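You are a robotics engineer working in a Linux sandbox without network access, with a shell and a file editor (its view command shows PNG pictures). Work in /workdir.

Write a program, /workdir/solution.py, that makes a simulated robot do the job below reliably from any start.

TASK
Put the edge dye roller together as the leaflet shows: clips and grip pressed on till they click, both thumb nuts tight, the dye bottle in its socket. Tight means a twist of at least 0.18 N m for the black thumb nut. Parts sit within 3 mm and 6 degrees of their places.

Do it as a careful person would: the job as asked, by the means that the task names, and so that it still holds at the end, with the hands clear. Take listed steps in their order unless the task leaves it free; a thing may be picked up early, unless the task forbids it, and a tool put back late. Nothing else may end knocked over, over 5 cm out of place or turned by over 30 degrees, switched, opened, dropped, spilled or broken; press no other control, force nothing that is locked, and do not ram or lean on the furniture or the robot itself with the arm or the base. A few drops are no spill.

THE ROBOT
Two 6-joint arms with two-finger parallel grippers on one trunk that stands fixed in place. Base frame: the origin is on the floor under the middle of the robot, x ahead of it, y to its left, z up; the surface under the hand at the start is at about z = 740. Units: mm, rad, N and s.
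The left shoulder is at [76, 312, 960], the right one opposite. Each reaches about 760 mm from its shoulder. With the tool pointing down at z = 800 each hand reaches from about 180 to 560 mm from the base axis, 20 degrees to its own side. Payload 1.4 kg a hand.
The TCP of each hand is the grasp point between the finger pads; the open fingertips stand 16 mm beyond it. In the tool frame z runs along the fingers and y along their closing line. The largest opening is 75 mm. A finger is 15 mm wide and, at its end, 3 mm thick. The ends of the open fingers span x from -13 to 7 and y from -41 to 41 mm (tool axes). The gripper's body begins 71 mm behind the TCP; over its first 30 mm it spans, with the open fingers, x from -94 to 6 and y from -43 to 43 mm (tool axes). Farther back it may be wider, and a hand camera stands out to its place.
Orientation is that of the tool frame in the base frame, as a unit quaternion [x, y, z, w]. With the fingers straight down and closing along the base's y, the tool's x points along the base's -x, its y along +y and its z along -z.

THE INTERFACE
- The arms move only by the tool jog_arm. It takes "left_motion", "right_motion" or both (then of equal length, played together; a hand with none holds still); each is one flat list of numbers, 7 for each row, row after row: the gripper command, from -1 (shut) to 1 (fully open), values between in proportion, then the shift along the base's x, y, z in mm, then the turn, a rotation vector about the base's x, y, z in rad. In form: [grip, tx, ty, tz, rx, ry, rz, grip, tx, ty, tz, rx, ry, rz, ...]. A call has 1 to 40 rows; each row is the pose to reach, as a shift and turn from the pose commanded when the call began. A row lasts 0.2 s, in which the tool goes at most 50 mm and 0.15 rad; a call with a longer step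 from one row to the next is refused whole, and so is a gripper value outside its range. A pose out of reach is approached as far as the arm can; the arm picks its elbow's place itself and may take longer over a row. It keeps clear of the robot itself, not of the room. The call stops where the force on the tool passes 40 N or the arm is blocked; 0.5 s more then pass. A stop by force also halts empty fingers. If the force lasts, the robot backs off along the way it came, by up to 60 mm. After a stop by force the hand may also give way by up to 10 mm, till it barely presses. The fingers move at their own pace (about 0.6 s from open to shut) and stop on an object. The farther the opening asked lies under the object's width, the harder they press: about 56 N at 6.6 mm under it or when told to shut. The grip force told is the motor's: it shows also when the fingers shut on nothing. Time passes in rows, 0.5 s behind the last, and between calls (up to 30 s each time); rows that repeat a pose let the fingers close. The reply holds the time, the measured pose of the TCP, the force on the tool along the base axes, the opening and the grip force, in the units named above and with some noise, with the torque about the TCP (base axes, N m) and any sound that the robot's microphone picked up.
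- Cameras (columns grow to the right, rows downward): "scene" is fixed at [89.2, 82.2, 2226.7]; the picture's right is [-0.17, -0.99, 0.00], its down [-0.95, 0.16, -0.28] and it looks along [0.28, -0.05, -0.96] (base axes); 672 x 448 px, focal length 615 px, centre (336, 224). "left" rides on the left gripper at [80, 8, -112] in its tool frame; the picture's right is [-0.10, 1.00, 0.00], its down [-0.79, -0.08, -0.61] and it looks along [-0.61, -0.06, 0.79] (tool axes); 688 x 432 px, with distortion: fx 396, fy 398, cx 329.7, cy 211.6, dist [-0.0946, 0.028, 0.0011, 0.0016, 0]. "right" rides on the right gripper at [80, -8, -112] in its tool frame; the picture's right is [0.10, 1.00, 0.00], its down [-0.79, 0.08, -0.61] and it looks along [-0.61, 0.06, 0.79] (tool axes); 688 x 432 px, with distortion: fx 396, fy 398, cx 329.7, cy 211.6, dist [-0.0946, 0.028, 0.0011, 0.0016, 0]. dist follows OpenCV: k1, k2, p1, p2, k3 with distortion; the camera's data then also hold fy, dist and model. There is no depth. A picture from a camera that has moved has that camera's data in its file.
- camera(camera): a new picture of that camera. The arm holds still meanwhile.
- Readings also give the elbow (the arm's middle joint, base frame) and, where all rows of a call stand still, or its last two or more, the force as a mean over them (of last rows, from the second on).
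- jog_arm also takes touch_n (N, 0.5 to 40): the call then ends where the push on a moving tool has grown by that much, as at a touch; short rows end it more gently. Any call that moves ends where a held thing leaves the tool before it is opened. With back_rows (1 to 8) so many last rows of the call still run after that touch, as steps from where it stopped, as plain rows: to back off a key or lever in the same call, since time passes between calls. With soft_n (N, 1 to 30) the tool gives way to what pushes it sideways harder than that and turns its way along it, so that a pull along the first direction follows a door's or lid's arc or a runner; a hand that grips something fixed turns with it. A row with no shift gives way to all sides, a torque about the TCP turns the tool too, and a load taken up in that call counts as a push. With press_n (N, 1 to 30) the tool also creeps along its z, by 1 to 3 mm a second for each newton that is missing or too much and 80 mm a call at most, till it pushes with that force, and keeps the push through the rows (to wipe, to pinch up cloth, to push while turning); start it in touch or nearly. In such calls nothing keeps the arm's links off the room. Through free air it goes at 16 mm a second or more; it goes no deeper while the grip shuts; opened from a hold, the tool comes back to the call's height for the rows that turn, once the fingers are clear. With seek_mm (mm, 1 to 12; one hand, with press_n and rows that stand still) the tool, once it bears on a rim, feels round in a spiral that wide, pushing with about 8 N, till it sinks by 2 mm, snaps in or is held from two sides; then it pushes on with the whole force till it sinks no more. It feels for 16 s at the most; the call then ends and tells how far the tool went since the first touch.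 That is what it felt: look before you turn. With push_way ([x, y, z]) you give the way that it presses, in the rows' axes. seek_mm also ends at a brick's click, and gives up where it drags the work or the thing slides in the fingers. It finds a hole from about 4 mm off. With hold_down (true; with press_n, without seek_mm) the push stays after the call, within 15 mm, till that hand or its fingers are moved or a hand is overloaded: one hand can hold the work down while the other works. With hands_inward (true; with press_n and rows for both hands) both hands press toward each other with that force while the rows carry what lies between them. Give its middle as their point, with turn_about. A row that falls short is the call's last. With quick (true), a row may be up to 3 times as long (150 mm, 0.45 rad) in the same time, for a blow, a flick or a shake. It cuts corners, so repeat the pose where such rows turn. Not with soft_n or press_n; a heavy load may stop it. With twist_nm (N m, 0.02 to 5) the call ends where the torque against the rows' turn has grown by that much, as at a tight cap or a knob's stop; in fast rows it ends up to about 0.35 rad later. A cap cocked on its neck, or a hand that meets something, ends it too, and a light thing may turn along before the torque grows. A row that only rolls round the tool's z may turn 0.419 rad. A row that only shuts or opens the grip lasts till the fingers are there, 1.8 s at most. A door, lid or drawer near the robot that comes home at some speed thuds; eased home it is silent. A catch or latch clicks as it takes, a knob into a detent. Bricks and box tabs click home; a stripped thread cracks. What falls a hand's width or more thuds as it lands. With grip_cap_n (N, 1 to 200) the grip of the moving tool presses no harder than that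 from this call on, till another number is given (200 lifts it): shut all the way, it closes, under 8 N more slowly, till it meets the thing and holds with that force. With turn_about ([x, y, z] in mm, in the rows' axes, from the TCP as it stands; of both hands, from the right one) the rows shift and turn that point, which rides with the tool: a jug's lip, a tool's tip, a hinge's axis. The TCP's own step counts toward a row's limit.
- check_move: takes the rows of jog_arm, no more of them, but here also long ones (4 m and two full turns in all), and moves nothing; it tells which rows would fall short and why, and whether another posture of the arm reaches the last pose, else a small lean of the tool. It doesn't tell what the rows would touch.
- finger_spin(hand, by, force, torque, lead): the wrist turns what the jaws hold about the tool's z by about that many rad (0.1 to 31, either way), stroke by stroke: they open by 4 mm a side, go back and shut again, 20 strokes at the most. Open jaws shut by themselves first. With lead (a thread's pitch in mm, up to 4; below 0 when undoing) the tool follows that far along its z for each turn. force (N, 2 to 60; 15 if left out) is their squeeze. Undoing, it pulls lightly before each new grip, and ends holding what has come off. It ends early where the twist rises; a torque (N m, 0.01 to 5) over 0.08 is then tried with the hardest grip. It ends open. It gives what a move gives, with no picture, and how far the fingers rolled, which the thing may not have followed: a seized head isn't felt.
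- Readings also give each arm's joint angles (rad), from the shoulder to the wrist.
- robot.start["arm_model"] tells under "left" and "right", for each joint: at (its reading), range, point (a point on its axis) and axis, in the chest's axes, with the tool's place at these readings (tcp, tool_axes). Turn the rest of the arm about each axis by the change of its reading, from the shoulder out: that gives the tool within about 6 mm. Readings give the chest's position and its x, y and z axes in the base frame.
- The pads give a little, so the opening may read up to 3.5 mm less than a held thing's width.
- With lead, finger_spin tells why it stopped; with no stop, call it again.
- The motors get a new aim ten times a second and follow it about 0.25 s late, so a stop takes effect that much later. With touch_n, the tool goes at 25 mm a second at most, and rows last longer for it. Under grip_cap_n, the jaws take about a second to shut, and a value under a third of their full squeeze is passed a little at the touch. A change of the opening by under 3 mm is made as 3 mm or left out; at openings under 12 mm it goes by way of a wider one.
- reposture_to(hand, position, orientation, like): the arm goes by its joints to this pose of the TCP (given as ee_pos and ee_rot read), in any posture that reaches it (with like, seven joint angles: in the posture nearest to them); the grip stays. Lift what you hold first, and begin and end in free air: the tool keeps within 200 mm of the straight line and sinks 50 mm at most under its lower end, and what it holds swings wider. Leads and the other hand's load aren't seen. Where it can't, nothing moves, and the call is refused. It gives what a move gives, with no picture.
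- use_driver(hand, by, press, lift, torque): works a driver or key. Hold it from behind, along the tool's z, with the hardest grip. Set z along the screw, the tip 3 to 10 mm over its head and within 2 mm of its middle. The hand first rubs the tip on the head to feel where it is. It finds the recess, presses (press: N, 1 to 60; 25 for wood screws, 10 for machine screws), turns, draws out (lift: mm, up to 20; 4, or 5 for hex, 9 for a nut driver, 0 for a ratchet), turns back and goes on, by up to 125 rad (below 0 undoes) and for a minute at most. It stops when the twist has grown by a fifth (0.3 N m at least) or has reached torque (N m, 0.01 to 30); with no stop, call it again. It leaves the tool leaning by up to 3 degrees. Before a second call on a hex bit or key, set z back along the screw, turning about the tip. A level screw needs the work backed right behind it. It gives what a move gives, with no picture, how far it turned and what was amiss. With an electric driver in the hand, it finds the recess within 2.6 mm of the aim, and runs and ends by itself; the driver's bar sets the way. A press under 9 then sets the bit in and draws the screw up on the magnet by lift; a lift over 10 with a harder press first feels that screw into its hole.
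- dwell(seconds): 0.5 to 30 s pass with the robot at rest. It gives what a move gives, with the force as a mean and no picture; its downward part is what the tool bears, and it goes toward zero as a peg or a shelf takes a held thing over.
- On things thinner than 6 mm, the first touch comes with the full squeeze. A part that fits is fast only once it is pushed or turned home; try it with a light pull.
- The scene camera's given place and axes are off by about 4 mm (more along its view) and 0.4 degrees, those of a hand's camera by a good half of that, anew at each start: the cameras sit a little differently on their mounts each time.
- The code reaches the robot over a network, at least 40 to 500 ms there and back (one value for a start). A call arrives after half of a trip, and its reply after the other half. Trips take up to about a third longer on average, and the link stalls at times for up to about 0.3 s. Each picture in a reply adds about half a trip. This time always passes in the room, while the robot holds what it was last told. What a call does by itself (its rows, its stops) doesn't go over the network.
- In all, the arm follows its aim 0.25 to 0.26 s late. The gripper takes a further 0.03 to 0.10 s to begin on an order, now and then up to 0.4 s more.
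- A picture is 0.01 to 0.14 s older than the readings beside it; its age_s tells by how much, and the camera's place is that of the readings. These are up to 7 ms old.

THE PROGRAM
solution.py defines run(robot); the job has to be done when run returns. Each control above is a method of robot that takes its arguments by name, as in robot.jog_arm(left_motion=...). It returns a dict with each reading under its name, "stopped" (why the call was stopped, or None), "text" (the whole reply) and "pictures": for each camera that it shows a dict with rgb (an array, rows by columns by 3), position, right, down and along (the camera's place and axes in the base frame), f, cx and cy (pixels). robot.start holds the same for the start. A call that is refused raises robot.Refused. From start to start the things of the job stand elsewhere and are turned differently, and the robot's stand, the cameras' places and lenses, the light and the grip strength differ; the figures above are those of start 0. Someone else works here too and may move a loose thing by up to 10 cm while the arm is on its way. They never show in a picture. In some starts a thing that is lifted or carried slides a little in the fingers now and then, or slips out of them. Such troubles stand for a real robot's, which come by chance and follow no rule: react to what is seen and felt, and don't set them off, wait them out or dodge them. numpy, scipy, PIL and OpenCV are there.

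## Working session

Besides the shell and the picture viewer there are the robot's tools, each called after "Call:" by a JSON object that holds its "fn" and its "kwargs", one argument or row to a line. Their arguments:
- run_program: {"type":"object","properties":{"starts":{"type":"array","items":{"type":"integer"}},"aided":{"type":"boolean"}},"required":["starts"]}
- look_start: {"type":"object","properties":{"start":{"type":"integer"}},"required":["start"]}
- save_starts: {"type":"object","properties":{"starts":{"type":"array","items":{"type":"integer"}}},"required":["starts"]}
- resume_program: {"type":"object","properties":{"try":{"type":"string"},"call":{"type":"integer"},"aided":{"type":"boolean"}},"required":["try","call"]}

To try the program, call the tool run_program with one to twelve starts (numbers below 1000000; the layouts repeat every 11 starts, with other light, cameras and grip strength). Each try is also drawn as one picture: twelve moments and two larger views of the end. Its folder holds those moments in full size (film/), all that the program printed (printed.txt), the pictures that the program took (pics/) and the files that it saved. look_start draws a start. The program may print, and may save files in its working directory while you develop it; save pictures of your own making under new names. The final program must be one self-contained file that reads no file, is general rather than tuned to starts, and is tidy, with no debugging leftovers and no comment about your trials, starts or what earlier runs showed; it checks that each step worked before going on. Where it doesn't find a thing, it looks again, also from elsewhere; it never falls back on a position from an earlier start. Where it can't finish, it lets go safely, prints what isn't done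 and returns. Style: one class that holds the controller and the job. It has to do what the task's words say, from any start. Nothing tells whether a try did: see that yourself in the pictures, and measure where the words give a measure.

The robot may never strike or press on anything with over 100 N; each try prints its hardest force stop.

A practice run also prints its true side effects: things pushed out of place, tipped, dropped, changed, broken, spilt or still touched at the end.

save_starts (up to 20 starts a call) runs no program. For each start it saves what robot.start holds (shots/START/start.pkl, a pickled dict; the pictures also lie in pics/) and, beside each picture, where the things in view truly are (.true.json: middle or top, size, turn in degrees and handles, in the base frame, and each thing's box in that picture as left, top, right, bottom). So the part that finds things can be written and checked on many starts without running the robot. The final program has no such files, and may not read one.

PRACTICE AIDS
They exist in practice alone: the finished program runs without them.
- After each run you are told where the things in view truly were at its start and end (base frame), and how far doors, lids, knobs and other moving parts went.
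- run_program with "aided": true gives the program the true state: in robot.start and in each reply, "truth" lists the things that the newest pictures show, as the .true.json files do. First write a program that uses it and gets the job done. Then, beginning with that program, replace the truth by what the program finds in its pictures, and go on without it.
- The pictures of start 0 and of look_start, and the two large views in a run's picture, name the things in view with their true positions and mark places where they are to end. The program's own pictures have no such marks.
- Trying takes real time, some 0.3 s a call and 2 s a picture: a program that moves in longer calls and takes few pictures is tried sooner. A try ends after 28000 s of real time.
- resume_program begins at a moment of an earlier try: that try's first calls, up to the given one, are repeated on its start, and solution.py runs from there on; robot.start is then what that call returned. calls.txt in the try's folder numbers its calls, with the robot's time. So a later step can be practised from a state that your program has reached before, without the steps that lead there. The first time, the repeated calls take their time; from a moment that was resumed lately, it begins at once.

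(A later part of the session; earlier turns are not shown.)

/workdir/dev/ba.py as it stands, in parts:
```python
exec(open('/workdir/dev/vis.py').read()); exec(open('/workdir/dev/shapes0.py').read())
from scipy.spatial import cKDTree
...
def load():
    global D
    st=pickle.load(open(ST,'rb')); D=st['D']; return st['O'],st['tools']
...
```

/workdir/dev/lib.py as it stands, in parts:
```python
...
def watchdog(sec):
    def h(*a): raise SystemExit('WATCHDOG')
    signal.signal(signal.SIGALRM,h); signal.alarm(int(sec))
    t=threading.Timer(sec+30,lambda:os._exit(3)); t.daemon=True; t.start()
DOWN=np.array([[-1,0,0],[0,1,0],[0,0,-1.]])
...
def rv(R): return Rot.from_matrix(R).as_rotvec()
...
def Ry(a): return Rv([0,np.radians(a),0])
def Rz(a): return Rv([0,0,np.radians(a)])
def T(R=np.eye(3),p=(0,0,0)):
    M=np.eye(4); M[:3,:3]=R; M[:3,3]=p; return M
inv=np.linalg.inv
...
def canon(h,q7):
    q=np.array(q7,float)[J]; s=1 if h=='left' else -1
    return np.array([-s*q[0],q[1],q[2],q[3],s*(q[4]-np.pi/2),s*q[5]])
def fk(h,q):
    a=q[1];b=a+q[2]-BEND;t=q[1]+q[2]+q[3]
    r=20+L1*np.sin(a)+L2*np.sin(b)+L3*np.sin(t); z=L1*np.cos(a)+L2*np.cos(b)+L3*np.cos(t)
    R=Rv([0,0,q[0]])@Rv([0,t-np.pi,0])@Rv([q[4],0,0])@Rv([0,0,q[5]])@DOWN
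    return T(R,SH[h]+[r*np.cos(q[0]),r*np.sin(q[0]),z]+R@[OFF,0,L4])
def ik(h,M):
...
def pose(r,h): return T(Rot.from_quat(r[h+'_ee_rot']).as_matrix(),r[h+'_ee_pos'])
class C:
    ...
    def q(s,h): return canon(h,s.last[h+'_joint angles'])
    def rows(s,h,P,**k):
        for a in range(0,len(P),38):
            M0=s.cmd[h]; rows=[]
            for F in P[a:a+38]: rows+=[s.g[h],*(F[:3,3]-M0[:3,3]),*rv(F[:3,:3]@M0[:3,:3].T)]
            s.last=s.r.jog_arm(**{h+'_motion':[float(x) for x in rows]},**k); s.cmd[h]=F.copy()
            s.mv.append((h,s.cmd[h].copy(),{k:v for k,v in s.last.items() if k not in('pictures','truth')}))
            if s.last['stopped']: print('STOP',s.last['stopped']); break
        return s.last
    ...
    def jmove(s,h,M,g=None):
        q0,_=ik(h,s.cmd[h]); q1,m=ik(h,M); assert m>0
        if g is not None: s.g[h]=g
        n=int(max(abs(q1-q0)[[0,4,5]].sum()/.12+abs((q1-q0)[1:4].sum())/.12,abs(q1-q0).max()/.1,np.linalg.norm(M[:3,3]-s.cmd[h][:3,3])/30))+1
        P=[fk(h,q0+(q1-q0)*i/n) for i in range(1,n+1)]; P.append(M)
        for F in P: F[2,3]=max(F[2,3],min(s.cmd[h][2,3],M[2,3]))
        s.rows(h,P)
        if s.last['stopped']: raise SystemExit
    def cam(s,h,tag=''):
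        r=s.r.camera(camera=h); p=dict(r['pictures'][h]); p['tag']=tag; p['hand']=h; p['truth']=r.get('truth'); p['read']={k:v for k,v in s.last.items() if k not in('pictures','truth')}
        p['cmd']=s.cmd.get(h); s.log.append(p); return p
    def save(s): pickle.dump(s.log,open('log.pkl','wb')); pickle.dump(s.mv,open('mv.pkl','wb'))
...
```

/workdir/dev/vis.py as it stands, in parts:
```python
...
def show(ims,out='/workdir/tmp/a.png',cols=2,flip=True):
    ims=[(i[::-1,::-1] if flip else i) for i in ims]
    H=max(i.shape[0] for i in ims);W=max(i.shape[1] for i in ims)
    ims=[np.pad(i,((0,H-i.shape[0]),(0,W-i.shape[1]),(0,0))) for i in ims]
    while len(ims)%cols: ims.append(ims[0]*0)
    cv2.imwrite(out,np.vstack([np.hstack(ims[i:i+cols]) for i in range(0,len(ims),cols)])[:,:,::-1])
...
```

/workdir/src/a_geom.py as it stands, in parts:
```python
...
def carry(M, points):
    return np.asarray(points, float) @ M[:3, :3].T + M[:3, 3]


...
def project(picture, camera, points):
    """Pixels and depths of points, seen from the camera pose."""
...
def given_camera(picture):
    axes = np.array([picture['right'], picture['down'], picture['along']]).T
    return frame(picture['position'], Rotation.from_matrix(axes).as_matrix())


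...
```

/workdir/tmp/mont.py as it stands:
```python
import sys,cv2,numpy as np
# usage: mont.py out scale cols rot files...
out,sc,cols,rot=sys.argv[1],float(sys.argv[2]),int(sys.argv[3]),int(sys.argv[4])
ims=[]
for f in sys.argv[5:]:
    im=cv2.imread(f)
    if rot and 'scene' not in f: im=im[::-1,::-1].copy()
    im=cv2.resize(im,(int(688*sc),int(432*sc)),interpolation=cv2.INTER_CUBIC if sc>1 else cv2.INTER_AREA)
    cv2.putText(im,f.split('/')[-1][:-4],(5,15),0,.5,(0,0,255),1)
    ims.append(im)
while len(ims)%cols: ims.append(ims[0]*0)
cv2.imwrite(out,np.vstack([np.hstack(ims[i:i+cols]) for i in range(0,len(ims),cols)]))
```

```bash
cd /workdir; cat > tmp/k.py <<'E'
import sys; sys.path.insert(0,'/workdir/dev')
from lib import *
A=pickle.load(open('runs/008_start4/mv.pkl','rb'));B=pickle.load(open('runs/008_start15/mv.pkl','rb'))
for k in range(12,37):
    o=[]
    for mv in (A,B):
        h,cmd,r=mv[k]; q=canon(h,r[h+'_joint angles']); qc=ik(h,cmd)[0]; o.append(((qc-q)*1000).round(0))
    if k==12: q0=qc
    print(((qc-q0)*1000).round(0)[:2],*o, fk(h,q)[:3,3]-pose(r,h)[:3,3])
E
timeout 100 python3 tmp/k.py; python3 tmp/mont.py tmp/a.png 0.7 3 1 $(ls runs/008_start4/pics/*_left.png | sed -n '2,6p;9p') $(ls runs/008_start15/pics/*_right.png | sed -n '2p;4p;6p')
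```

```text
[0. 0.] [ -5. -12.  17. -19.  -3.  -2.] [ -3.  -8.  10. -12.  -0.  -3.] [-0.01  0.13  0.28]
[0. 0.] [ -5. -12.  17. -19.  -3.  -2.] [ -3. -10.  10. -10.  -2.  -2.] [0.18 0.23 0.25]
[ 4. -4.] [-1. -7.  3. -8. -1.  2.] [ 1. -7. -2.  1.  2.  2.] [-0.04 -0.2  -0.36]
[ 8. -8.] [-1. -4. -0. -2. -1.  5.] [ 1. -8.  2. -2.  5.  3.] [ 0.16 -0.31 -0.1 ]
[ 12. -12.] [ 2. -8.  4. -2.  3.  9.] [-0. -8.  4. -2.  5.  2.] [-0.02  0.3  -0.16]
[ 16. -16.] [ 2. -5.  5.  1.  4.  6.] [ 2. -7.  5.  2.  2.  6.] [-0.35  0.16 -0.27]
[ 20. -20.] [  1.   1. -12.   6.   6.   6.] [ 3. -7.  4.  5.  4.  3.] [ 1.06 -0.43  0.91]
[ 24. -24.] [ 1. -3. -6.  2.  5.  5.] [ 1. -6. -1.  9.  5.  1.] [-0.14  0.35  0.27]
[ 20. -20.] [-1. -0. -2. -2.  1. -1.] [-3. -2. -2. -4.  3. -3.] [-0.28  0.13  0.23]
[ 16. -16.] [-1.  5. -4. -1. -3. -1.] [-3. -0.  3. -8. -0. -5.] [0.14 0.54 0.02]
[ 12. -12.] [-5.  6. -1. -7. -4.  0.] [-4.  4. -1. -3. -0. -2.] [ 0.04  0.46 -0.33]
[ 8. -8.] [-1.  8. -8.  0. -6. -4.] [-1.  6. -3. -7. -2. -2.] [ 0.19  0.02 -0.43]
[ 4. -4.] [-5.  9. -9. -1.  2. -3.] [-1. 10. -5. -1. -6. -6.] [0.6  0.34 0.47]
[0. 0.] [-3.  9. -9.  4. -3. -2.] [ 2.  6. -6. -5. -9. -5.] [ 0.07 -0.49 -0.12]
[-4.  4.] [ -2.  13. -12.   0.  -4.   0.] [-2.  8. -6. -4. -0. -4.] [ 0.19 -0.56  0.26]
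[-8.  8.] [-3.  8. -7. -4. -4.  3.] [ -1.  12. -10.   5.  -3.  -4.] [0.51 0.11 0.46]
[-12.  12.] [-3.  9. -6. -3. -5.  0.] [ -2.  11. -13.   1.  -3.  -1.] [0.34 0.02 0.75]
[ 18. -18.] [ 2. -9. -2.  6.  4.  8.] [  2.  -7. -11.  18.   4.   6.] [0.17 0.24 0.45]
[ 20. -20.] [ 3. -9. -0.  5.  6.  6.] [ 3. -9. -7. 10.  6.  6.] [ 0.23 -0.18  0.13]
[ 22. -22.] [ 3. -9.  2.  1.  5.  3.] [ 5. -9. -0.  0.  5.  6.] [ 0.49 -0.32 -0.01]
[-8.  8.] [ -3.  14. -12.  -2.  -6.  -4.] [-1.  8. -7. -6. -6. -8.] [ 0.08 -0.28  0.03]
[-10.  10.] [-1. 10. -9. -4. -8. -8.] [-1.  9. -7.  4. -3. -3.] [ 0.28 -0.4   0.12]
[-12.  12.] [-0.  4. -1. -8. -7. -3.] [-2. 11. -9.  2. -5. -5.] [-0.2   0.1   0.42]
[-12.  12.] [-0.  4.  1. -8. -7. -3.] [-2. 11. -9.  2. -5. -5.] [-0.1   0.1   0.32]
[ 0. 65.] [ 2. -4. 11. -5.  5.  5.] [  3.   4.   6. -10.   4.   5.] [ 0.24 -0.02  0.05]
```

View /workdir/tmp/a.png

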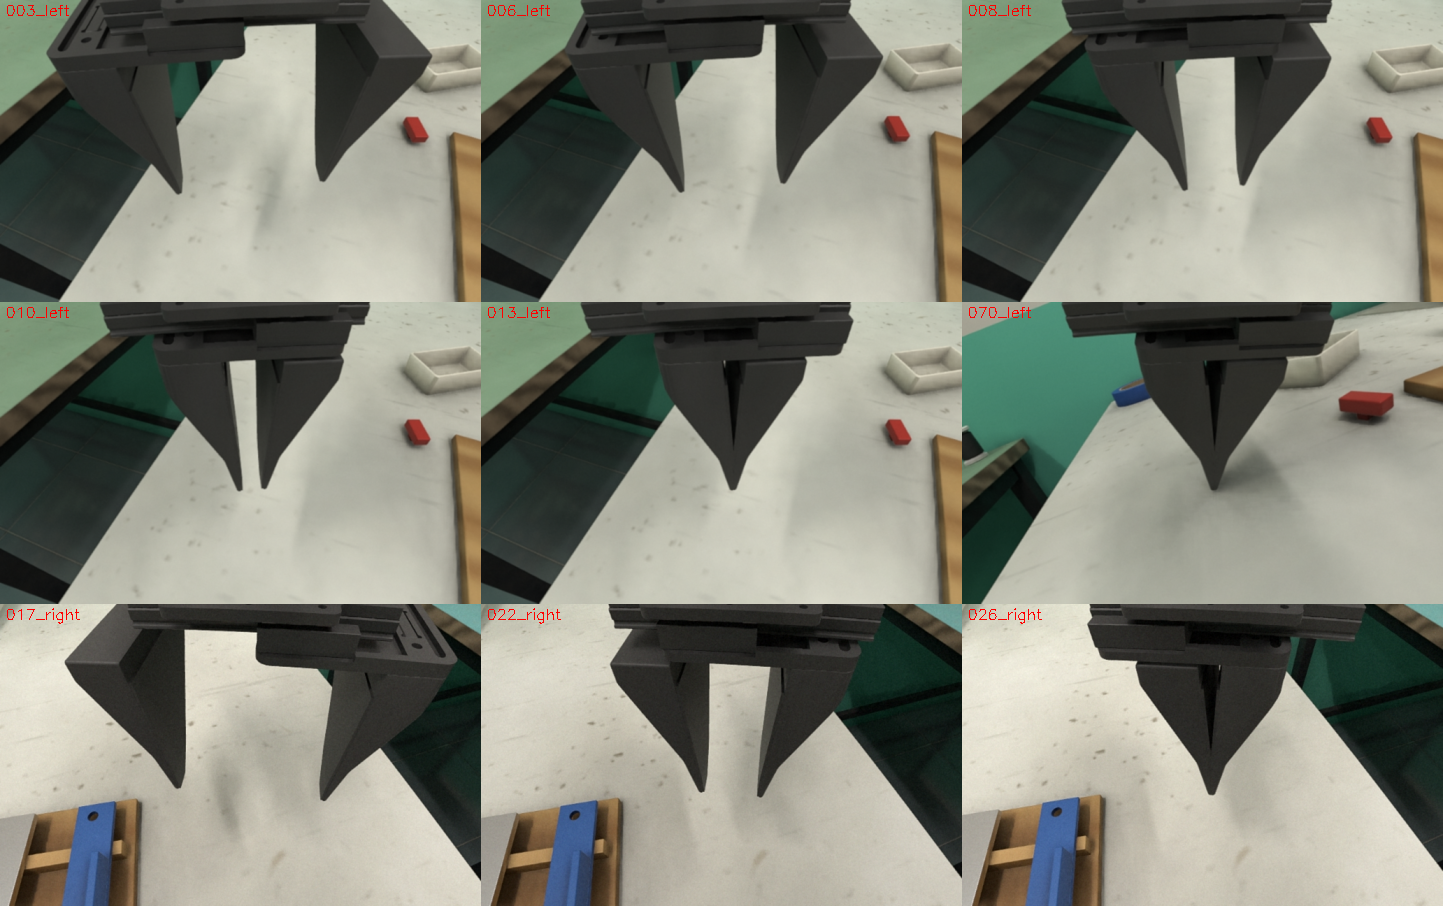

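```bash
cd /workdir; cat > solution.py <<'E'
import sys; sys.path.insert(0,'/workdir/dev')
from lib import *
def run(robot):
    watchdog(600); t0=time.time()
    c=C(robot); h='left'
    def extra(r): return ' | '.join(l for l in r.get('text','').split('\n') if not l.startswith(('left_','right_','chest','clock','left joints','right joints')))
    def rep(tag,M):
        P=pose(c.last,h); print(tag,'err',(P[:3,3]-M[:3,3]).round(1),'dq',((ik(h,M)[0]-c.q(h))*1000).round(0),extra(c.last)[:100])
    try:
        c.jmove('right',T(Rz(45)@Ry(-45)@DOWN,[320,-60,940]))
        for yaw in (-45,45,-110):
            c.jmove(h,T(Rz(yaw)@DOWN,[420,50,850])); c.cam('right','hand'); print(extra(c.last))
        c.jmove(h,T(Rz(20)@Ry(-30)@Rz(-30)@DOWN,[500,520,900]))
        M=T(Rz(20)@Ry(-30)@Rz(-30)@DOWN,[560,520,800]); c.jmove(h,M); q=ik(h,M)[0]; f=np.array([3,-8,8,6,5,5])*1e-3
        for k in range(5):
            c.rows(h,[fk(h,q+5*f)]*2+[M]*2); rep('repeat',M)
        for k in range(4):
            c.rows(h,[M]); rep('still',M)
        for k in range(5):
            c.rows(h,[fk(h,q+a*f) for a in(3,-2.6,2.3,-2,1.8,-1.6,1.4,-1.2,1,-.8,.6,0)]); rep('dither',M)
        for k in range(5):
            c.rows(h,[fk(h,q+a*f) for a in(2,2,-1.6,-1.6,1.3,1.3,-1,-1,.7,.7,0)]); rep('dither2',M)
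        rng=np.random.default_rng(1)
        for k in range(4):
            G=T(M[:3,:3],M[:3,3]+rng.normal(size=3)*5); qg=ik(h,G)[0]; c.rows(h,[G]*2); rep('new',G); qc=qg.copy()
            for i in range(6):
                qc=qc+(qg-ik(h,pose(c.last,h))[0]); c.rows(h,[fk(h,qc)]*2); rep('  integ',G)
        print('wall',time.time()-t0,c.last['clock'])
        if isinstance(robot.__dict__.get('st'),dict): return
        h='right'; c.jmove(h,T(DOWN,[330,-300,930])); M0=c.cmd[h]
        for z in (790,900):
          for az in (0,25,45,65):
            for pit in (0,45):
                R=Rz(az)@Ry(-pit)@DOWN; u=Rz(az)@[1,0,0]; rows=[]
                for r in range(460,150,-20):
                    F=T(R,[60+r*u[0],-300+r*u[1],z]); rows+=[1,*(F[:3,3]-M0[:3,3]),*rv(F[:3,:3]@M0[:3,:3].T)]
                t=time.time(); r=robot.check_move(right_motion=[float(x) for x in rows]); print(z,az,pit,round(time.time()-t,1),list(r.keys()) if az==0 and pit==0 else '',extra(r)[:330])
        print('wall',time.time()-t0)
    finally: c.save()
E
timeout 120 python3 dev/mock.py | grep -E "unreach|calls|Error|assert"
```

```text
calls 53 pics 3 rows 296
```

Call:
{"fn": "run_program", "kwargs": {
  "starts": [4,15]
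}}

```text
start 4: the program ran to its end; ended at 102 s after 73 calls; force stops 0; side effects: none; picture: runs/009_start4/film.png
truly, at the start (base frame, mm): dye trough middle [701.0, 373.0, 754.0], turned -147.0 degrees; small dye bottle middle [656.0, 231.0, 789.0], turned 147.0 degrees; bearing cheek middle [467.0, 266.0, 772.0], turned -94.0 degrees; bearing cheek middle [463.0, 206.0, 772.0], turned -94.0 degrees; black wiper bar middle [554.0, 220.0, 761.0], turned -94.0 degrees; brass roller middle [380.0, -271.0, 781.0], turned 173.0 degrees; steel work plate middle [413.0, -413.0, 763.0], turned -97.0 degrees; blue guide fence middle [404.0, -487.0, 771.0], turned -97.0 degrees; red bearing clip middle [576.0, 418.0, 747.0], turned -70.0 degrees; red bearing clip middle [406.0, 68.0, 747.0], turned 77.0 degrees; black turning grip middle [474.0, -237.0, 765.0], turned -97.0 degrees; black thumb nut middle [379.0, -62.0, 752.0], turned 152.0 degrees; black thumb nut middle [404.0, -159.0, 752.0], turned -92.0 degrees; roller rest middle [419.0, -362.0, 762.0], turned -97.0 degrees; roller parts board middle [495.0, 239.0, 750.0], turned -94.0 degrees
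truly, at the end (base frame, mm): dye trough middle [701.0, 373.0, 754.0], turned -147.0 degrees; small dye bottle middle [656.0, 231.0, 789.0], turned 147.0 degrees; bearing cheek middle [467.0, 266.0, 772.0], turned -94.0 degrees; bearing cheek middle [463.0, 206.0, 772.0], turned -94.0 degrees; black wiper bar middle [554.0, 220.0, 761.0], turned -94.0 degrees; brass roller middle [380.0, -271.0, 781.0], turned 173.0 degrees; steel work plate middle [413.0, -413.0, 763.0], turned -97.0 degrees; blue guide fence middle [404.0, -487.0, 771.0], turned -97.0 degrees; red bearing clip middle [576.0, 418.0, 747.0], turned -70.0 degrees; red bearing clip middle [406.0, 68.0, 747.0], turned 77.0 degrees; black turning grip middle [474.0, -237.0, 765.0], turned -97.0 degrees; black thumb nut middle [379.0, -62.0, 752.0], turned 152.0 degrees; black thumb nut middle [404.0, -159.0, 752.0], turned -92.0 degrees; roller rest middle [419.0, -362.0, 762.0], turned -97.0 degrees; roller parts board middle [495.0, 239.0, 750.0], turned -94.0 degrees; masking tape middle [963.0, 570.0, 752.0], turned -75.0 degrees
rt: row 14, 15, 16 (row 14: the arm would meet the robot's body; short by 17.0 mm and 0.0 rad; no clear posture reaches the last pose from here)
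790 45 45 0.3  right hand would fall short: row 9, 10, 11, 12, 13, 14, 15, 16 (row 9: the arm would meet the robot's body; short by 6.0 mm and 0.0 rad; no clear posture reaches the last pose from here)
790 65 0 0.5  right hand would fall short: row 5, 6, 7, 8, 9, 10, 11, 12, 13, 14, 15, 16 (row 5: the arm would meet the robot's body; short by 8.0 mm and 0.0 rad; no clear posture reaches the last pose from here)
790 65 45 0.5  right hand would fall short: row 3, 4, 5, 6, 7, 8, 9, 10, 11, 12, 13, 14, 15, 16 (row 3: the arm would meet the robot's body; short by 10.0 mm and 0.0 rad; no clear posture reaches the last pose from here)
900 0 0 0.2 ['stopped', 'text', 'right hand would fall short', 'pictures'] right hand would fall short: row 1 (row 1: joint 4 at its end (1 is at the shoulder); short by 5.0 mm and 0.0 rad; another posture of the arm reaches the last pose)
900 0 45 0.3  right hand would fall short: row 14, 15, 16 (row 14: the arm would meet the robot's body; short by 24.0 mm and 0.0 rad; no clear posture reaches the last pose from here; it does with the tool turned by [0.367, 0.0, 0.367] rad about the base axes)
900 25 0 0.2  every row is in reach
900 25 45 0.3  right hand would fall short: row 14, 15, 16 (row 14: the arm would meet the robot's body; short by 24.0 mm and 0.0 rad; no clear posture reaches the last pose from here; it does with the tool turned by [0.332, 0.157, 0.367] rad about the base axes)
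900 45 0 0.3  right hand would fall short: row 1 (row 1: joint 4 at its end (1 is at the shoulder); short by 5.0 mm and 0.017 rad; another posture of the arm reaches the last pose)
900 45 45 0.3  right hand would fall short: row 13, 14, 15, 16 (row 13: the arm would meet the robot's body; short by 4.0 mm and 0.0 rad; no clear posture reaches the last pose from here; it does with the tool turned by [0.262, 0.262, 0.367] rad about the base axes)
900 65 0 0.3  right hand would fall short: row 1 (row 1: joint 4 at its end (1 is at the shoulder); short by 7.0 mm and 0.017 rad; another posture of the arm reaches the last pose)
900 65 45 0.3  right hand would fall short: row 13, 14, 15, 16 (row 13: the arm would meet the robot's body; short by 4.0 mm and 0.0 rad; no clear posture reaches the last pose from here; it does with the tool turned by [0.157, 0.332, 0.367] rad about the base axes)
wall 72.4157464504242

start 15: the program ran to its end; ended at 118 s after 73 calls; force stops 0; side effects: none; picture: runs/009_start15/film.png
truly, at the start (base frame, mm): dye trough middle [701.0, 373.0, 754.0], turned -147.0 degrees; small dye bottle middle [656.0, 231.0, 789.0], turned 147.0 degrees; bearing cheek middle [467.0, 266.0, 772.0], turned -94.0 degrees; bearing cheek middle [463.0, 206.0, 772.0], turned -94.0 degrees; black wiper bar middle [554.0, 220.0, 761.0], turned -94.0 degrees; brass roller middle [380.0, -271.0, 781.0], turned 173.0 degrees; steel work plate middle [413.0, -413.0, 763.0], turned -97.0 degrees; blue guide fence middle [404.0, -487.0, 771.0], turned -97.0 degrees; red bearing clip middle [576.0, 418.0, 747.0], turned -70.0 degrees; red bearing clip middle [406.0, 68.0, 747.0], turned 77.0 degrees; black turning grip middle [474.0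, -237.0, 765.0], turned -97.0 degrees; black thumb nut middle [379.0, -62.0, 752.0], turned 152.0 degrees; black thumb nut middle [404.0, -159.0, 752.0], turned -92.0 degrees; roller rest middle [419.0, -362.0, 762.0], turned -97.0 degrees; roller parts board middle [495.0, 239.0, 750.0], turned -94.0 degrees
truly, at the end (base frame, mm): dye trough middle [701.0, 373.0, 754.0], turned -147.0 degrees; small dye bottle middle [656.0, 231.0, 789.0], turned 147.0 degrees; bearing cheek middle [467.0, 266.0, 772.0], turned -94.0 degrees; bearing cheek middle [463.0, 206.0, 772.0], turned -94.0 degrees; black wiper bar middle [554.0, 220.0, 761.0], turned -94.0 degrees; brass roller middle [380.0, -271.0, 781.0], turned 173.0 degrees; steel work plate middle [413.0, -413.0, 763.0], turned -97.0 degrees; blue guide fence middle [404.0, -487.0, 771.0], turned -97.0 degrees; red bearing clip middle [576.0, 418.0, 747.0], turned -70.0 degrees; red bearing clip middle [406.0, 68.0, 747.0], turned 77.0 degrees; black turning grip middle [474.0, -237.0, 765.0], turned -97.0 degrees; black thumb nut middle [379.0, -62.0, 752.0], turned 152.0 degrees; black thumb nut middle [404.0, -159.0, 752.0], turned -92.0 degrees; roller rest middle [419.0, -362.0, 762.0], turned -97.0 degrees; roller parts board middle [495.0, 239.0, 750.0], turned -94.0 degrees; masking tape middle [963.0, 570.0, 752.0], turned -75.0 degrees
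short: row 14, 15, 16 (row 14: the arm would meet the robot's body; short by 17.0 mm and 0.0 rad; no clear posture reaches the last pose from here)
790 45 45 0.5  right hand would fall short: row 9, 10, 11, 12, 13, 14, 15, 16 (row 9: the arm would meet the robot's body; short by 6.0 mm and 0.0 rad; no clear posture reaches the last pose from here)
790 65 0 0.5  right hand would fall short: row 5, 6, 7, 8, 9, 10, 11, 12, 13, 14, 15, 16 (row 5: the arm would meet the robot's body; short by 8.0 mm and 0.0 rad; no clear posture reaches the last pose from here)
790 65 45 0.5  right hand would fall short: row 3, 4, 5, 6, 7, 8, 9, 10, 11, 12, 13, 14, 15, 16 (row 3: the arm would meet the robot's body; short by 9.0 mm and 0.0 rad; no clear posture reaches the last pose from here)
900 0 0 0.3 ['stopped', 'text', 'right hand would fall short', 'pictures'] right hand would fall short: row 1 (row 1: joint 4 at its end (1 is at the shoulder); short by 7.0 mm and 0.0 rad; another posture of the arm reaches the last pose)
900 0 45 0.4  right hand would fall short: row 14, 15, 16 (row 14: the arm would meet the robot's body; short by 23.0 mm and 0.0 rad; no clear posture reaches the last pose from here; it does with the tool turned by [0.367, 0.0, 0.367] rad about the base axes)
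900 25 0 0.3  every row is in reach
900 25 45 0.3  right hand would fall short: row 14, 15, 16 (row 14: the arm would meet the robot's body; short by 23.0 mm and 0.0 rad; no clear posture reaches the last pose from here; it does with the tool turned by [0.332, 0.157, 0.367] rad about the base axes)
900 45 0 0.3  right hand would fall short: row 1 (row 1: joint 4 at its end (1 is at the shoulder); short by 6.0 mm and 0.017 rad; another posture of the arm reaches the last pose)
900 45 45 0.5  right hand would fall short: row 14, 15, 16 (row 14: the arm would meet the robot's body; short by 23.0 mm and 0.0 rad; no clear posture reaches the last pose from here; it does with the tool turned by [0.262, 0.262, 0.367] rad about the base axes)
900 65 0 0.3  right hand would fall short: row 1 (row 1: joint 4 at its end (1 is at the shoulder); short by 7.0 mm and 0.017 rad; another posture of the arm reaches the last pose)
900 65 45 0.5  right hand would fall short: row 13, 14, 15, 16 (row 13: the arm would meet the robot's body; short by 4.0 mm and 0.0 rad; no clear posture reaches the last pose from here; it does with the tool turned by [0.157, 0.332, 0.367] rad about the base axes)
wall 83.08111572265625
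```

```bash
cd /workdir; paste <(grep err runs/009_start4/printed.txt | cut -c1-75) <(grep err runs/009_start15/printed.txt | cut -c1-75 | sed 's/.*err//') | sed 's/  */ /g;s/\. / /g'; grep -E '^790 (0|25|45) ' runs/009_start4/printed.txt | cut -c1-150; python3 tmp/mont.py tmp/a.png 1.0 2 1 $(ls runs/009_start4/pics/*_right.png | sed -n '2,4p')
```

```text
repeat err [-2.6 2.3 2.3] dq [-3 9 -8 -1 -5 -5.] 	 [-2.4 2.7 3.6] dq [-7 11 -4 -7 4 0.] 
repeat err [-1.8 0.2 4 ] dq [ -0 11 -2 -8 -9 -10.] 	 [-1.2 3.2 4.3] dq [ -7 7 6 -12 2 -2.] 
repeat err [-0.4 1 2.9] dq [ -0 -0 11 -17 -9 -9.] 	 [-2.4 2.8 3.6] dq [ -7 7 5 -15 4 -2.] 
repeat err [-1.9 2.6 3.7] dq [-3 9 -1 -8 -9 -3.] 	 [-2 3 2.8] dq [-7 7 -2 -5 2 0.] 
repeat err [-2.4 3.1 0.4] dq [-5 2 -1 -5 -5 -2.] 	 [-2 2.5 2.6] dq [ -3 4 5 -14 -5 -5.] 
still err [-2.4 3.2 0.6] dq [-5 2 -1 -5 -5 -2.] 	 [-2.1 2.6 2.9] dq [ -3 4 6 -14 -5 -5.] 
still err [-2.4 3.2 0.6] dq [-5 2 -1 -5 -5 -2.] 	 [-2 2.6 2.9] dq [ -3 4 6 -14 -5 -5.] 
still err [-2.3 3.2 0.6] dq [-5 2 -1 -5 -5 -2.] 	 [-1.9 2.5 2.9] dq [ -3 4 6 -14 -5 -5.] 
still err [-2.3 3.2 0.6] dq [-5 2 -1 -5 -5 -2.] 	 [-1.9 2.5 2.9] dq [ -3 4 6 -14 -5 -5.] 
dither err [ 0 -0.2 -0.7] dq [ 2 -1 -1 2 -2 -3.] 	 [-0.9 0.5 -0.4] dq [-0 -0 -2 0 -2 0.] 
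dither err [-2 -0.3 -2.4] dq [-0 -1 -6 0 -2 0.] 	 [-0.9 0.5 -0.5] dq [-2 -0 -1 -1 -0 0.] 
dither err [ 0.4 -1.5 0.8] dq [ 3 2 -1 -1 -3 -2.] 	 [ 1.4 -0.7 -0.1] dq [ 2 -1 3 0 4 0.] 
dither err [-0.9 -0.2 -0.7] dq [-0 -0 -2 2 -2 -2.] 	 [-1.7 0.7 -1 ] dq [-3 -0 -4 0 4 0.] 
dither err [-1 -0.2 -1.2] dq [-0 -1 -2 2 -2 0.] 	 [ 0 0.3 -0.1] dq [-2 -1 1 0 4 0.] 
dither2 err [-0.3 -0.7 1.8] dq [ 2 6 -1 -3 -3 -3.] 	 [0.1 0.1 0.2] dq [-2 -1 5 -3 2 -3.] 
dither2 err [ 0.1 -0.2 0.4] dq [-0 -1 5 -7 -2 -3.] 	 [-1.4 0 -2.2] dq [-0 -3 -1 -1 -2 -2.] 
dither2 err [-1.9 -0.5 -3.7] dq [ 2 -3 -6 4 -5 -2.] 	 [-0.5 -0.6 -0.9] dq [-0 -1 -1 -3 2 -2.] 
dither2 err [-3.2 -0.4 -3.1] dq [ -0 -0 -13 6 -0 -2.] 	 [-0.3 -0.2 -1 ] dq [-0 -3 3 -1 -2 0.] 
dither2 err [-0.3 0.1 -0.2] dq [-0 2 -4 2 -2 -3.] 	 [-1.5 1.3 -1.3] dq [-3 -1 -1 -1 -2 0.] 
new err [ 0.9 -1.1 3.2] dq [ 3 9 -4 2 -5 -5.] 	 [ 0.5 -1.1 1.6] dq [ 3 7 -8 6 -5 -5.] 
 integ err [-0.5 0.7 0.9] dq [-3 5 -4 2 2 2.] 	 [-0.3 0.6 0.7] dq [-3 3 -4 2 8 4.] 
 integ err [-0.7 0.5 -1.7] dq [-3 -2 -1 1 2 2.] 	 [ 0.3 0.4 -0.5] dq [ 1 -2 5 -3 -1 4.] 
 integ err [-0.4 0.1 -1.4] dq [-1 -2 -1 -1 2 2.] 	 [ 0.3 0.2 -0.4] dq [ 1 -2 3 -3 -1 2.] 
 integ err [-0.4 -0 -0.5] dq [-1 -2 5 -6 2 2.] 	 [-0 0.5 -1 ] dq [-1 -2 -1 2 1 2.] 
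 integ err [1.1 0.2 1.3] dq [ 1 -4 12 -10 1 2.] 	 [-0 0.5 -1 ] dq [-3 -2 -1 2 6 2.] 
 integ err [ 0.4 -0 -1.3] dq [ 1 -2 -1 1 1 -1.] 	 [-0.1 -0.6 -1.3] dq [-1 -0 -2 2 2 -3.] 
new err [-2 -2.8 -4.6] dq [ 4 -7 -5 -2 -3 -7.] 	 [-1.5 -2.2 -3.3] dq [ 3 -3 -8 3 -2 1.] 
 integ err [-1.6 1 -0.4] dq [-3 4 -8 3 2 5.] 	 [-1.2 -1.4 -2.3] dq [ 1 -3 -5 -1 0 -2.] 
 integ err [1.2 0.8 1.9] dq [-1 2 0 3 2 5.] 	 [0.2 1.3 1.2] dq [-3 0 4 -2 2 -0.] 
 integ err [0.7 0.5 1.8] dq [-1 2 0 1 -2 -0.] 	 [0.4 0.9 1.2] dq [-3 0 4 -1 2 -0.] 
 integ err [0.9 1 1.5] dq [-1 2 0 5 -2 -0.] 	 [0.6 0.8 1 ] dq [-1 0 2 3 -3 1.] 
 integ err [ 0.2 -0.4 0.6] dq [ 1 0 0 -1 0 -0.] 	 [0.4 0.6 0.6] dq [-1 0 2 -2 2 6.] 
 integ err [ 0 -0 0.9] dq [-1 2 0 -1 0 -0.] 	 [0.4 0.3 0.4] dq [-1 0 2 -2 0 6.] 
new err [-2.1 1.2 1.7] dq [ -3 11 -14 5 1 3.] 	 [-2.1 0.6 1.8] dq [ -3 11 -15 5 3 8.] 
 integ err [ 1 -1.4 0.6] dq [ 2 2 -5 5 1 -2.] 	 [ 0.8 -0.2 -0 ] dq [ 0 -2 0 5 0 -2.] 
 integ err [ 0.7 -0.6 -0.1] dq [ 2 -3 6 -4 0 -1.] 	 [0.9 0.1 0.2] dq [ 0 -3 7 -4 0 -1.] 
 integ err [0.4 0.6 0.1] dq [ 0 -3 6 -2 -6 -1.] 	 [ 0.9 -0 0.3] dq [ 0 -3 7 -2 0 -2.] 
 integ err [-0 0.3 -0.1] dq [ 0 -3 6 -6 -4 -1.] 	 [-0 -0.1 -0.9] dq [ 0 -3 2 -0 0 -1.] 
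 integ err [ 0.3 -0.7 -2.5] dq [ 0 -3 -5 10 1 -1.] 	 [-0.1 0.2 -0.9] dq [ 0 -3 2 -0 0 -1.] 
 integ err [-1 -0.5 -3 ] dq [ 0 -3 -7 7 1 -1.] 	 [-0.3 -0.2 -0.9] dq [ 0 -3 2 -2 0 -1.] 
new err [-1.3 1 1 ] dq [-3 7 -9 5 4 3.] 	 [-0.4 1.2 2 ] dq [-3 5 -3 1 2 1.] 
 integ err [ 0.3 -0 1.1] dq [-1 5 -4 5 4 1.] 	 [-0.7 0.2 -0.4] dq [-1 0 -1 -2 2 1.] 
 integ err [ 1.1 -0.1 1.4] dq [ 1 -2 10 -9 -3 -4.] 	 [-0.6 0.1 -0.4] dq [-1 0 -1 -2 2 1.] 
 integ err [0.5 0.3 0.5] dq [ 1 -4 10 -9 -3 -4.] 	 [1 0.7 0.9] dq [-1 -4 11 -9 2 1.] 
 integ err [-0.8 -0.2 -2.6] dq [ 1 -4 -4 5 -3 -2.] 	 [ 0.5 0.1 -0.8] dq [ 2 -2 -1 6 -9 -4.] 
 integ err [-1 -0 -2.5] dq [ 1 -4 -4 3 -2 1.] 	 [-0.2 -1.2 -2.3] dq [ 2 -4 -4 6 -5 -6.] 
 integ err [-0.3 -0.3 -2.3] dq [ 1 -4 -4 6 -3 -1.] 	 [-0.8 -1.1 -2.2] dq [ 2 -4 -1 -1 -5 -6.] 
790 0 0 0.7 ['stopped', 'text', 'every row is in reach', 'pictures'] every row is in reach
790 0 45 0.4  right hand would fall short: row 12, 13, 14, 15, 16 (row 12: the arm would meet the robot's body; short by 21.0 mm and 0.0 rad; no clear
790 25 0 0.2  every row is in reach
790 25 45 0.4  right hand would fall short: row 11, 12, 13, 14, 15, 16 (row 11: the arm would meet the robot's body; short by 13.0 mm and 0.0 rad; no 
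790 45 0 0.3  right hand would fall short: row 14, 15, 16 (row 14: the arm would meet the robot's body; short by 17.0 mm and 0.0 rad; no clear posture
790 45 45 0.3  right hand would fall short: row 9, 10, 11, 12, 13, 14, 15, 16 (row 9: the arm would meet the robot's body; short by 6.0 mm and 0.0 rad
```

View /workdir/tmp/a.png

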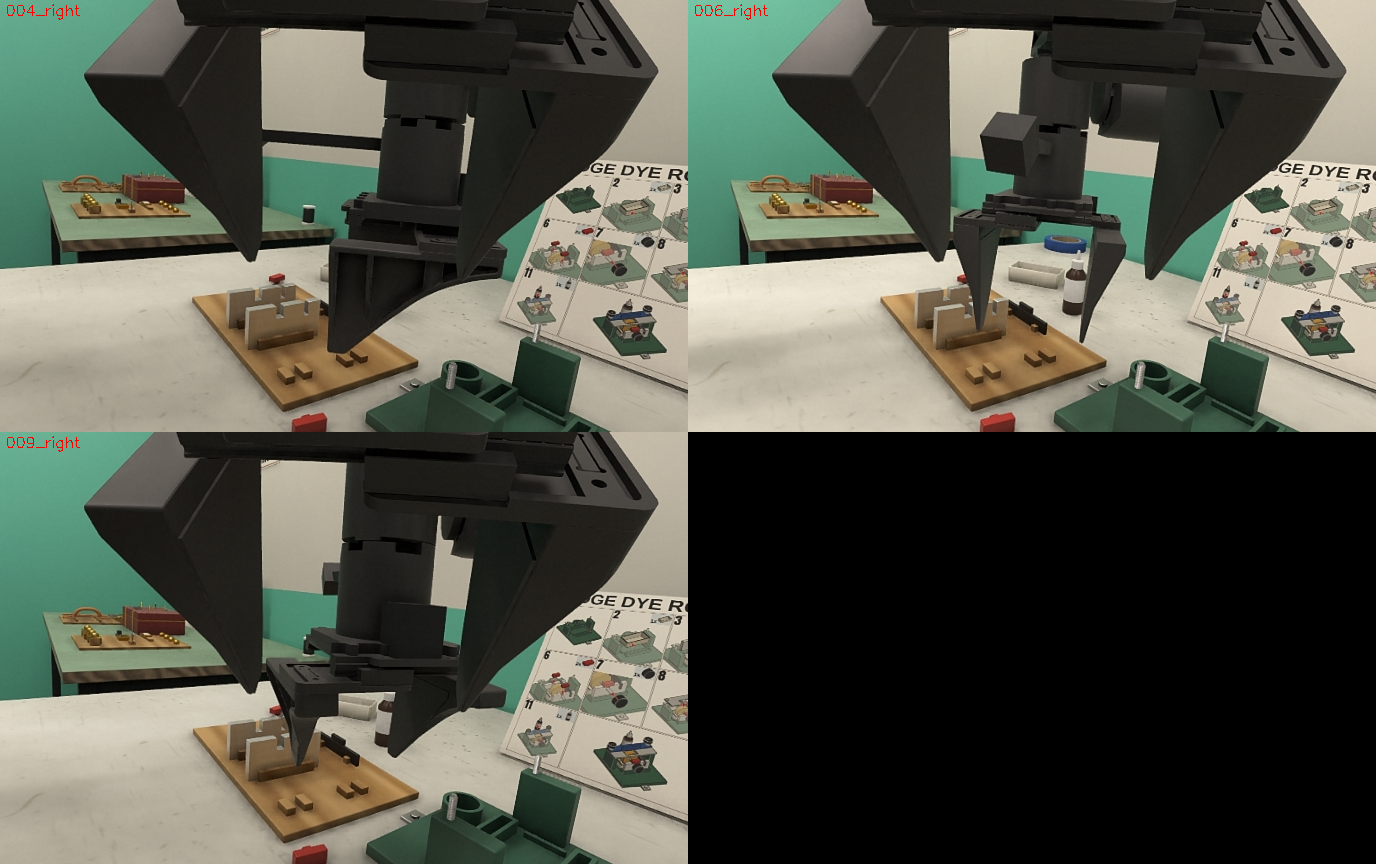

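```bash
cd /workdir; cat > tmp/k.py <<'E'
exec(open('/workdir/dev/vis.py').read())
from lib import fk,ik,canon,pose
def jac(h,q):
    M=fk(h,q); Jm=np.zeros((6,6))
    for i in range(6):
        d=np.zeros(6); d[i]=1e-5; N=fk(h,q+d); Jm[:3,i]=(N[:3,3]-M[:3,3])/1e-5/1000; Jm[3:,i]=lib.rv(N[:3,:3]@M[:3,:3].T)/1e-5
    return Jm
for s in (4,15):
  for h,cmd,r in pickle.load(open(f'runs/008_start{s}/mv.pkl','rb'))[43:48]:
    q=canon(h,r[h+'_joint angles']); print(((ik(h,cmd)[0]-q)*1000).round(),-jac(h,q).T@np.r_[r[h+'_wrist_force'],0,0,0])
L=pickle.load(open('runs/009_start4/log.pkl','rb'))
ims=[]
for p,plane in ((L[0],(1,-40)),(L[1],(0,7))):
    tool=pose(p['read'],'left'); cam=given_camera(p)
    a,b=np.meshgrid(np.arange(-130,110,1/3),np.arange(-200,40,1/3))
    P=np.stack([a,a*0+plane[1],b],-1) if plane[0]==1 else np.stack([a*0+plane[1],a,b],-1)
    print(carry(inv(tool),cam[:3,3]))
    uv=project(p,cam,carry(tool,P))[0].astype(np.float32); im=cv2.remap(p['rgb'],uv,None,cv2.INTER_CUBIC); im=(255*(im/255.)**.55).astype(np.uint8)
    for v in range(-120,110,20): cv2.line(im,((v+130)*3,0),((v+130)*3,8),(255,0,0)); cv2.putText(im,str(v),((v+130)*3-10,20),0,.35,(255,0,0))
    for v in range(-180,40,20): cv2.line(im,(0,(v+200)*3),(8,(v+200)*3),(255,0,0)); cv2.putText(im,str(v),(10,(v+200)*3+4),0,.35,(255,0,0))
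    ims.append(im)
L=pickle.load(open('runs/008_start4/log.pkl','rb'))
for p,c in ((L[1],(170,490)),(L[4],(200,520))):
    im=p['rgb'][::-1,::-1][40:290,c[0]:c[0]+320]; im=(255*(im/255.)**.5).astype(np.uint8); ims.append(cv2.resize(im,None,fx=2.25,fy=2.25,interpolation=cv2.INTER_CUBIC))
show(ims,flip=False)
E
timeout 100 python3 tmp/k.py
```

```text
[ -0.  51.   6. -52.   2.   2.] [-0.15  3.83 -0.04 -1.24 -0.28 -0.08]
[  5.  74.   5. -71.  -9.  -3.] [ 0.05  5.26  1.22 -0.64 -0.27 -0.02]
[  7.  94.   5. -93. -14.  -3.] [ 0.47  6.66  0.64 -1.56 -0.28 -0.12]
[  7.  72.   8. -74. -16.  -3.] [ 0.09  5.57  1.08 -0.85 -0.3  -0.04]
[  5.  39.   9. -43. -14.  -3.] [ 0.97  3.58  1.19 -0.14  0.11 -0.05]
[  2.  51.   6. -52.   4.   2.] [ 0.3   4.58  1.05 -0.57 -0.13 -0.05]
[  3.  74.   8. -76.  -0.   0.] [ 0.25  5.25  0.47 -1.27 -0.23 -0.1 ]
[   7.   92.    9. -100.  -12.   -5.] [ 0.3   6.74  0.73 -1.52 -0.32 -0.11]
[  7.  70.  12. -79. -12.  -5.] [ 0.61  6.13  1.27 -0.89 -0.16 -0.08]
[  7.  39.  13. -49. -12.  -5.] [ 0.11  3.97  1.44 -0.07 -0.16  0.01]
[ -17.61 -284.12 -110.01]
[ 283.4   -18.49 -112.97]
```

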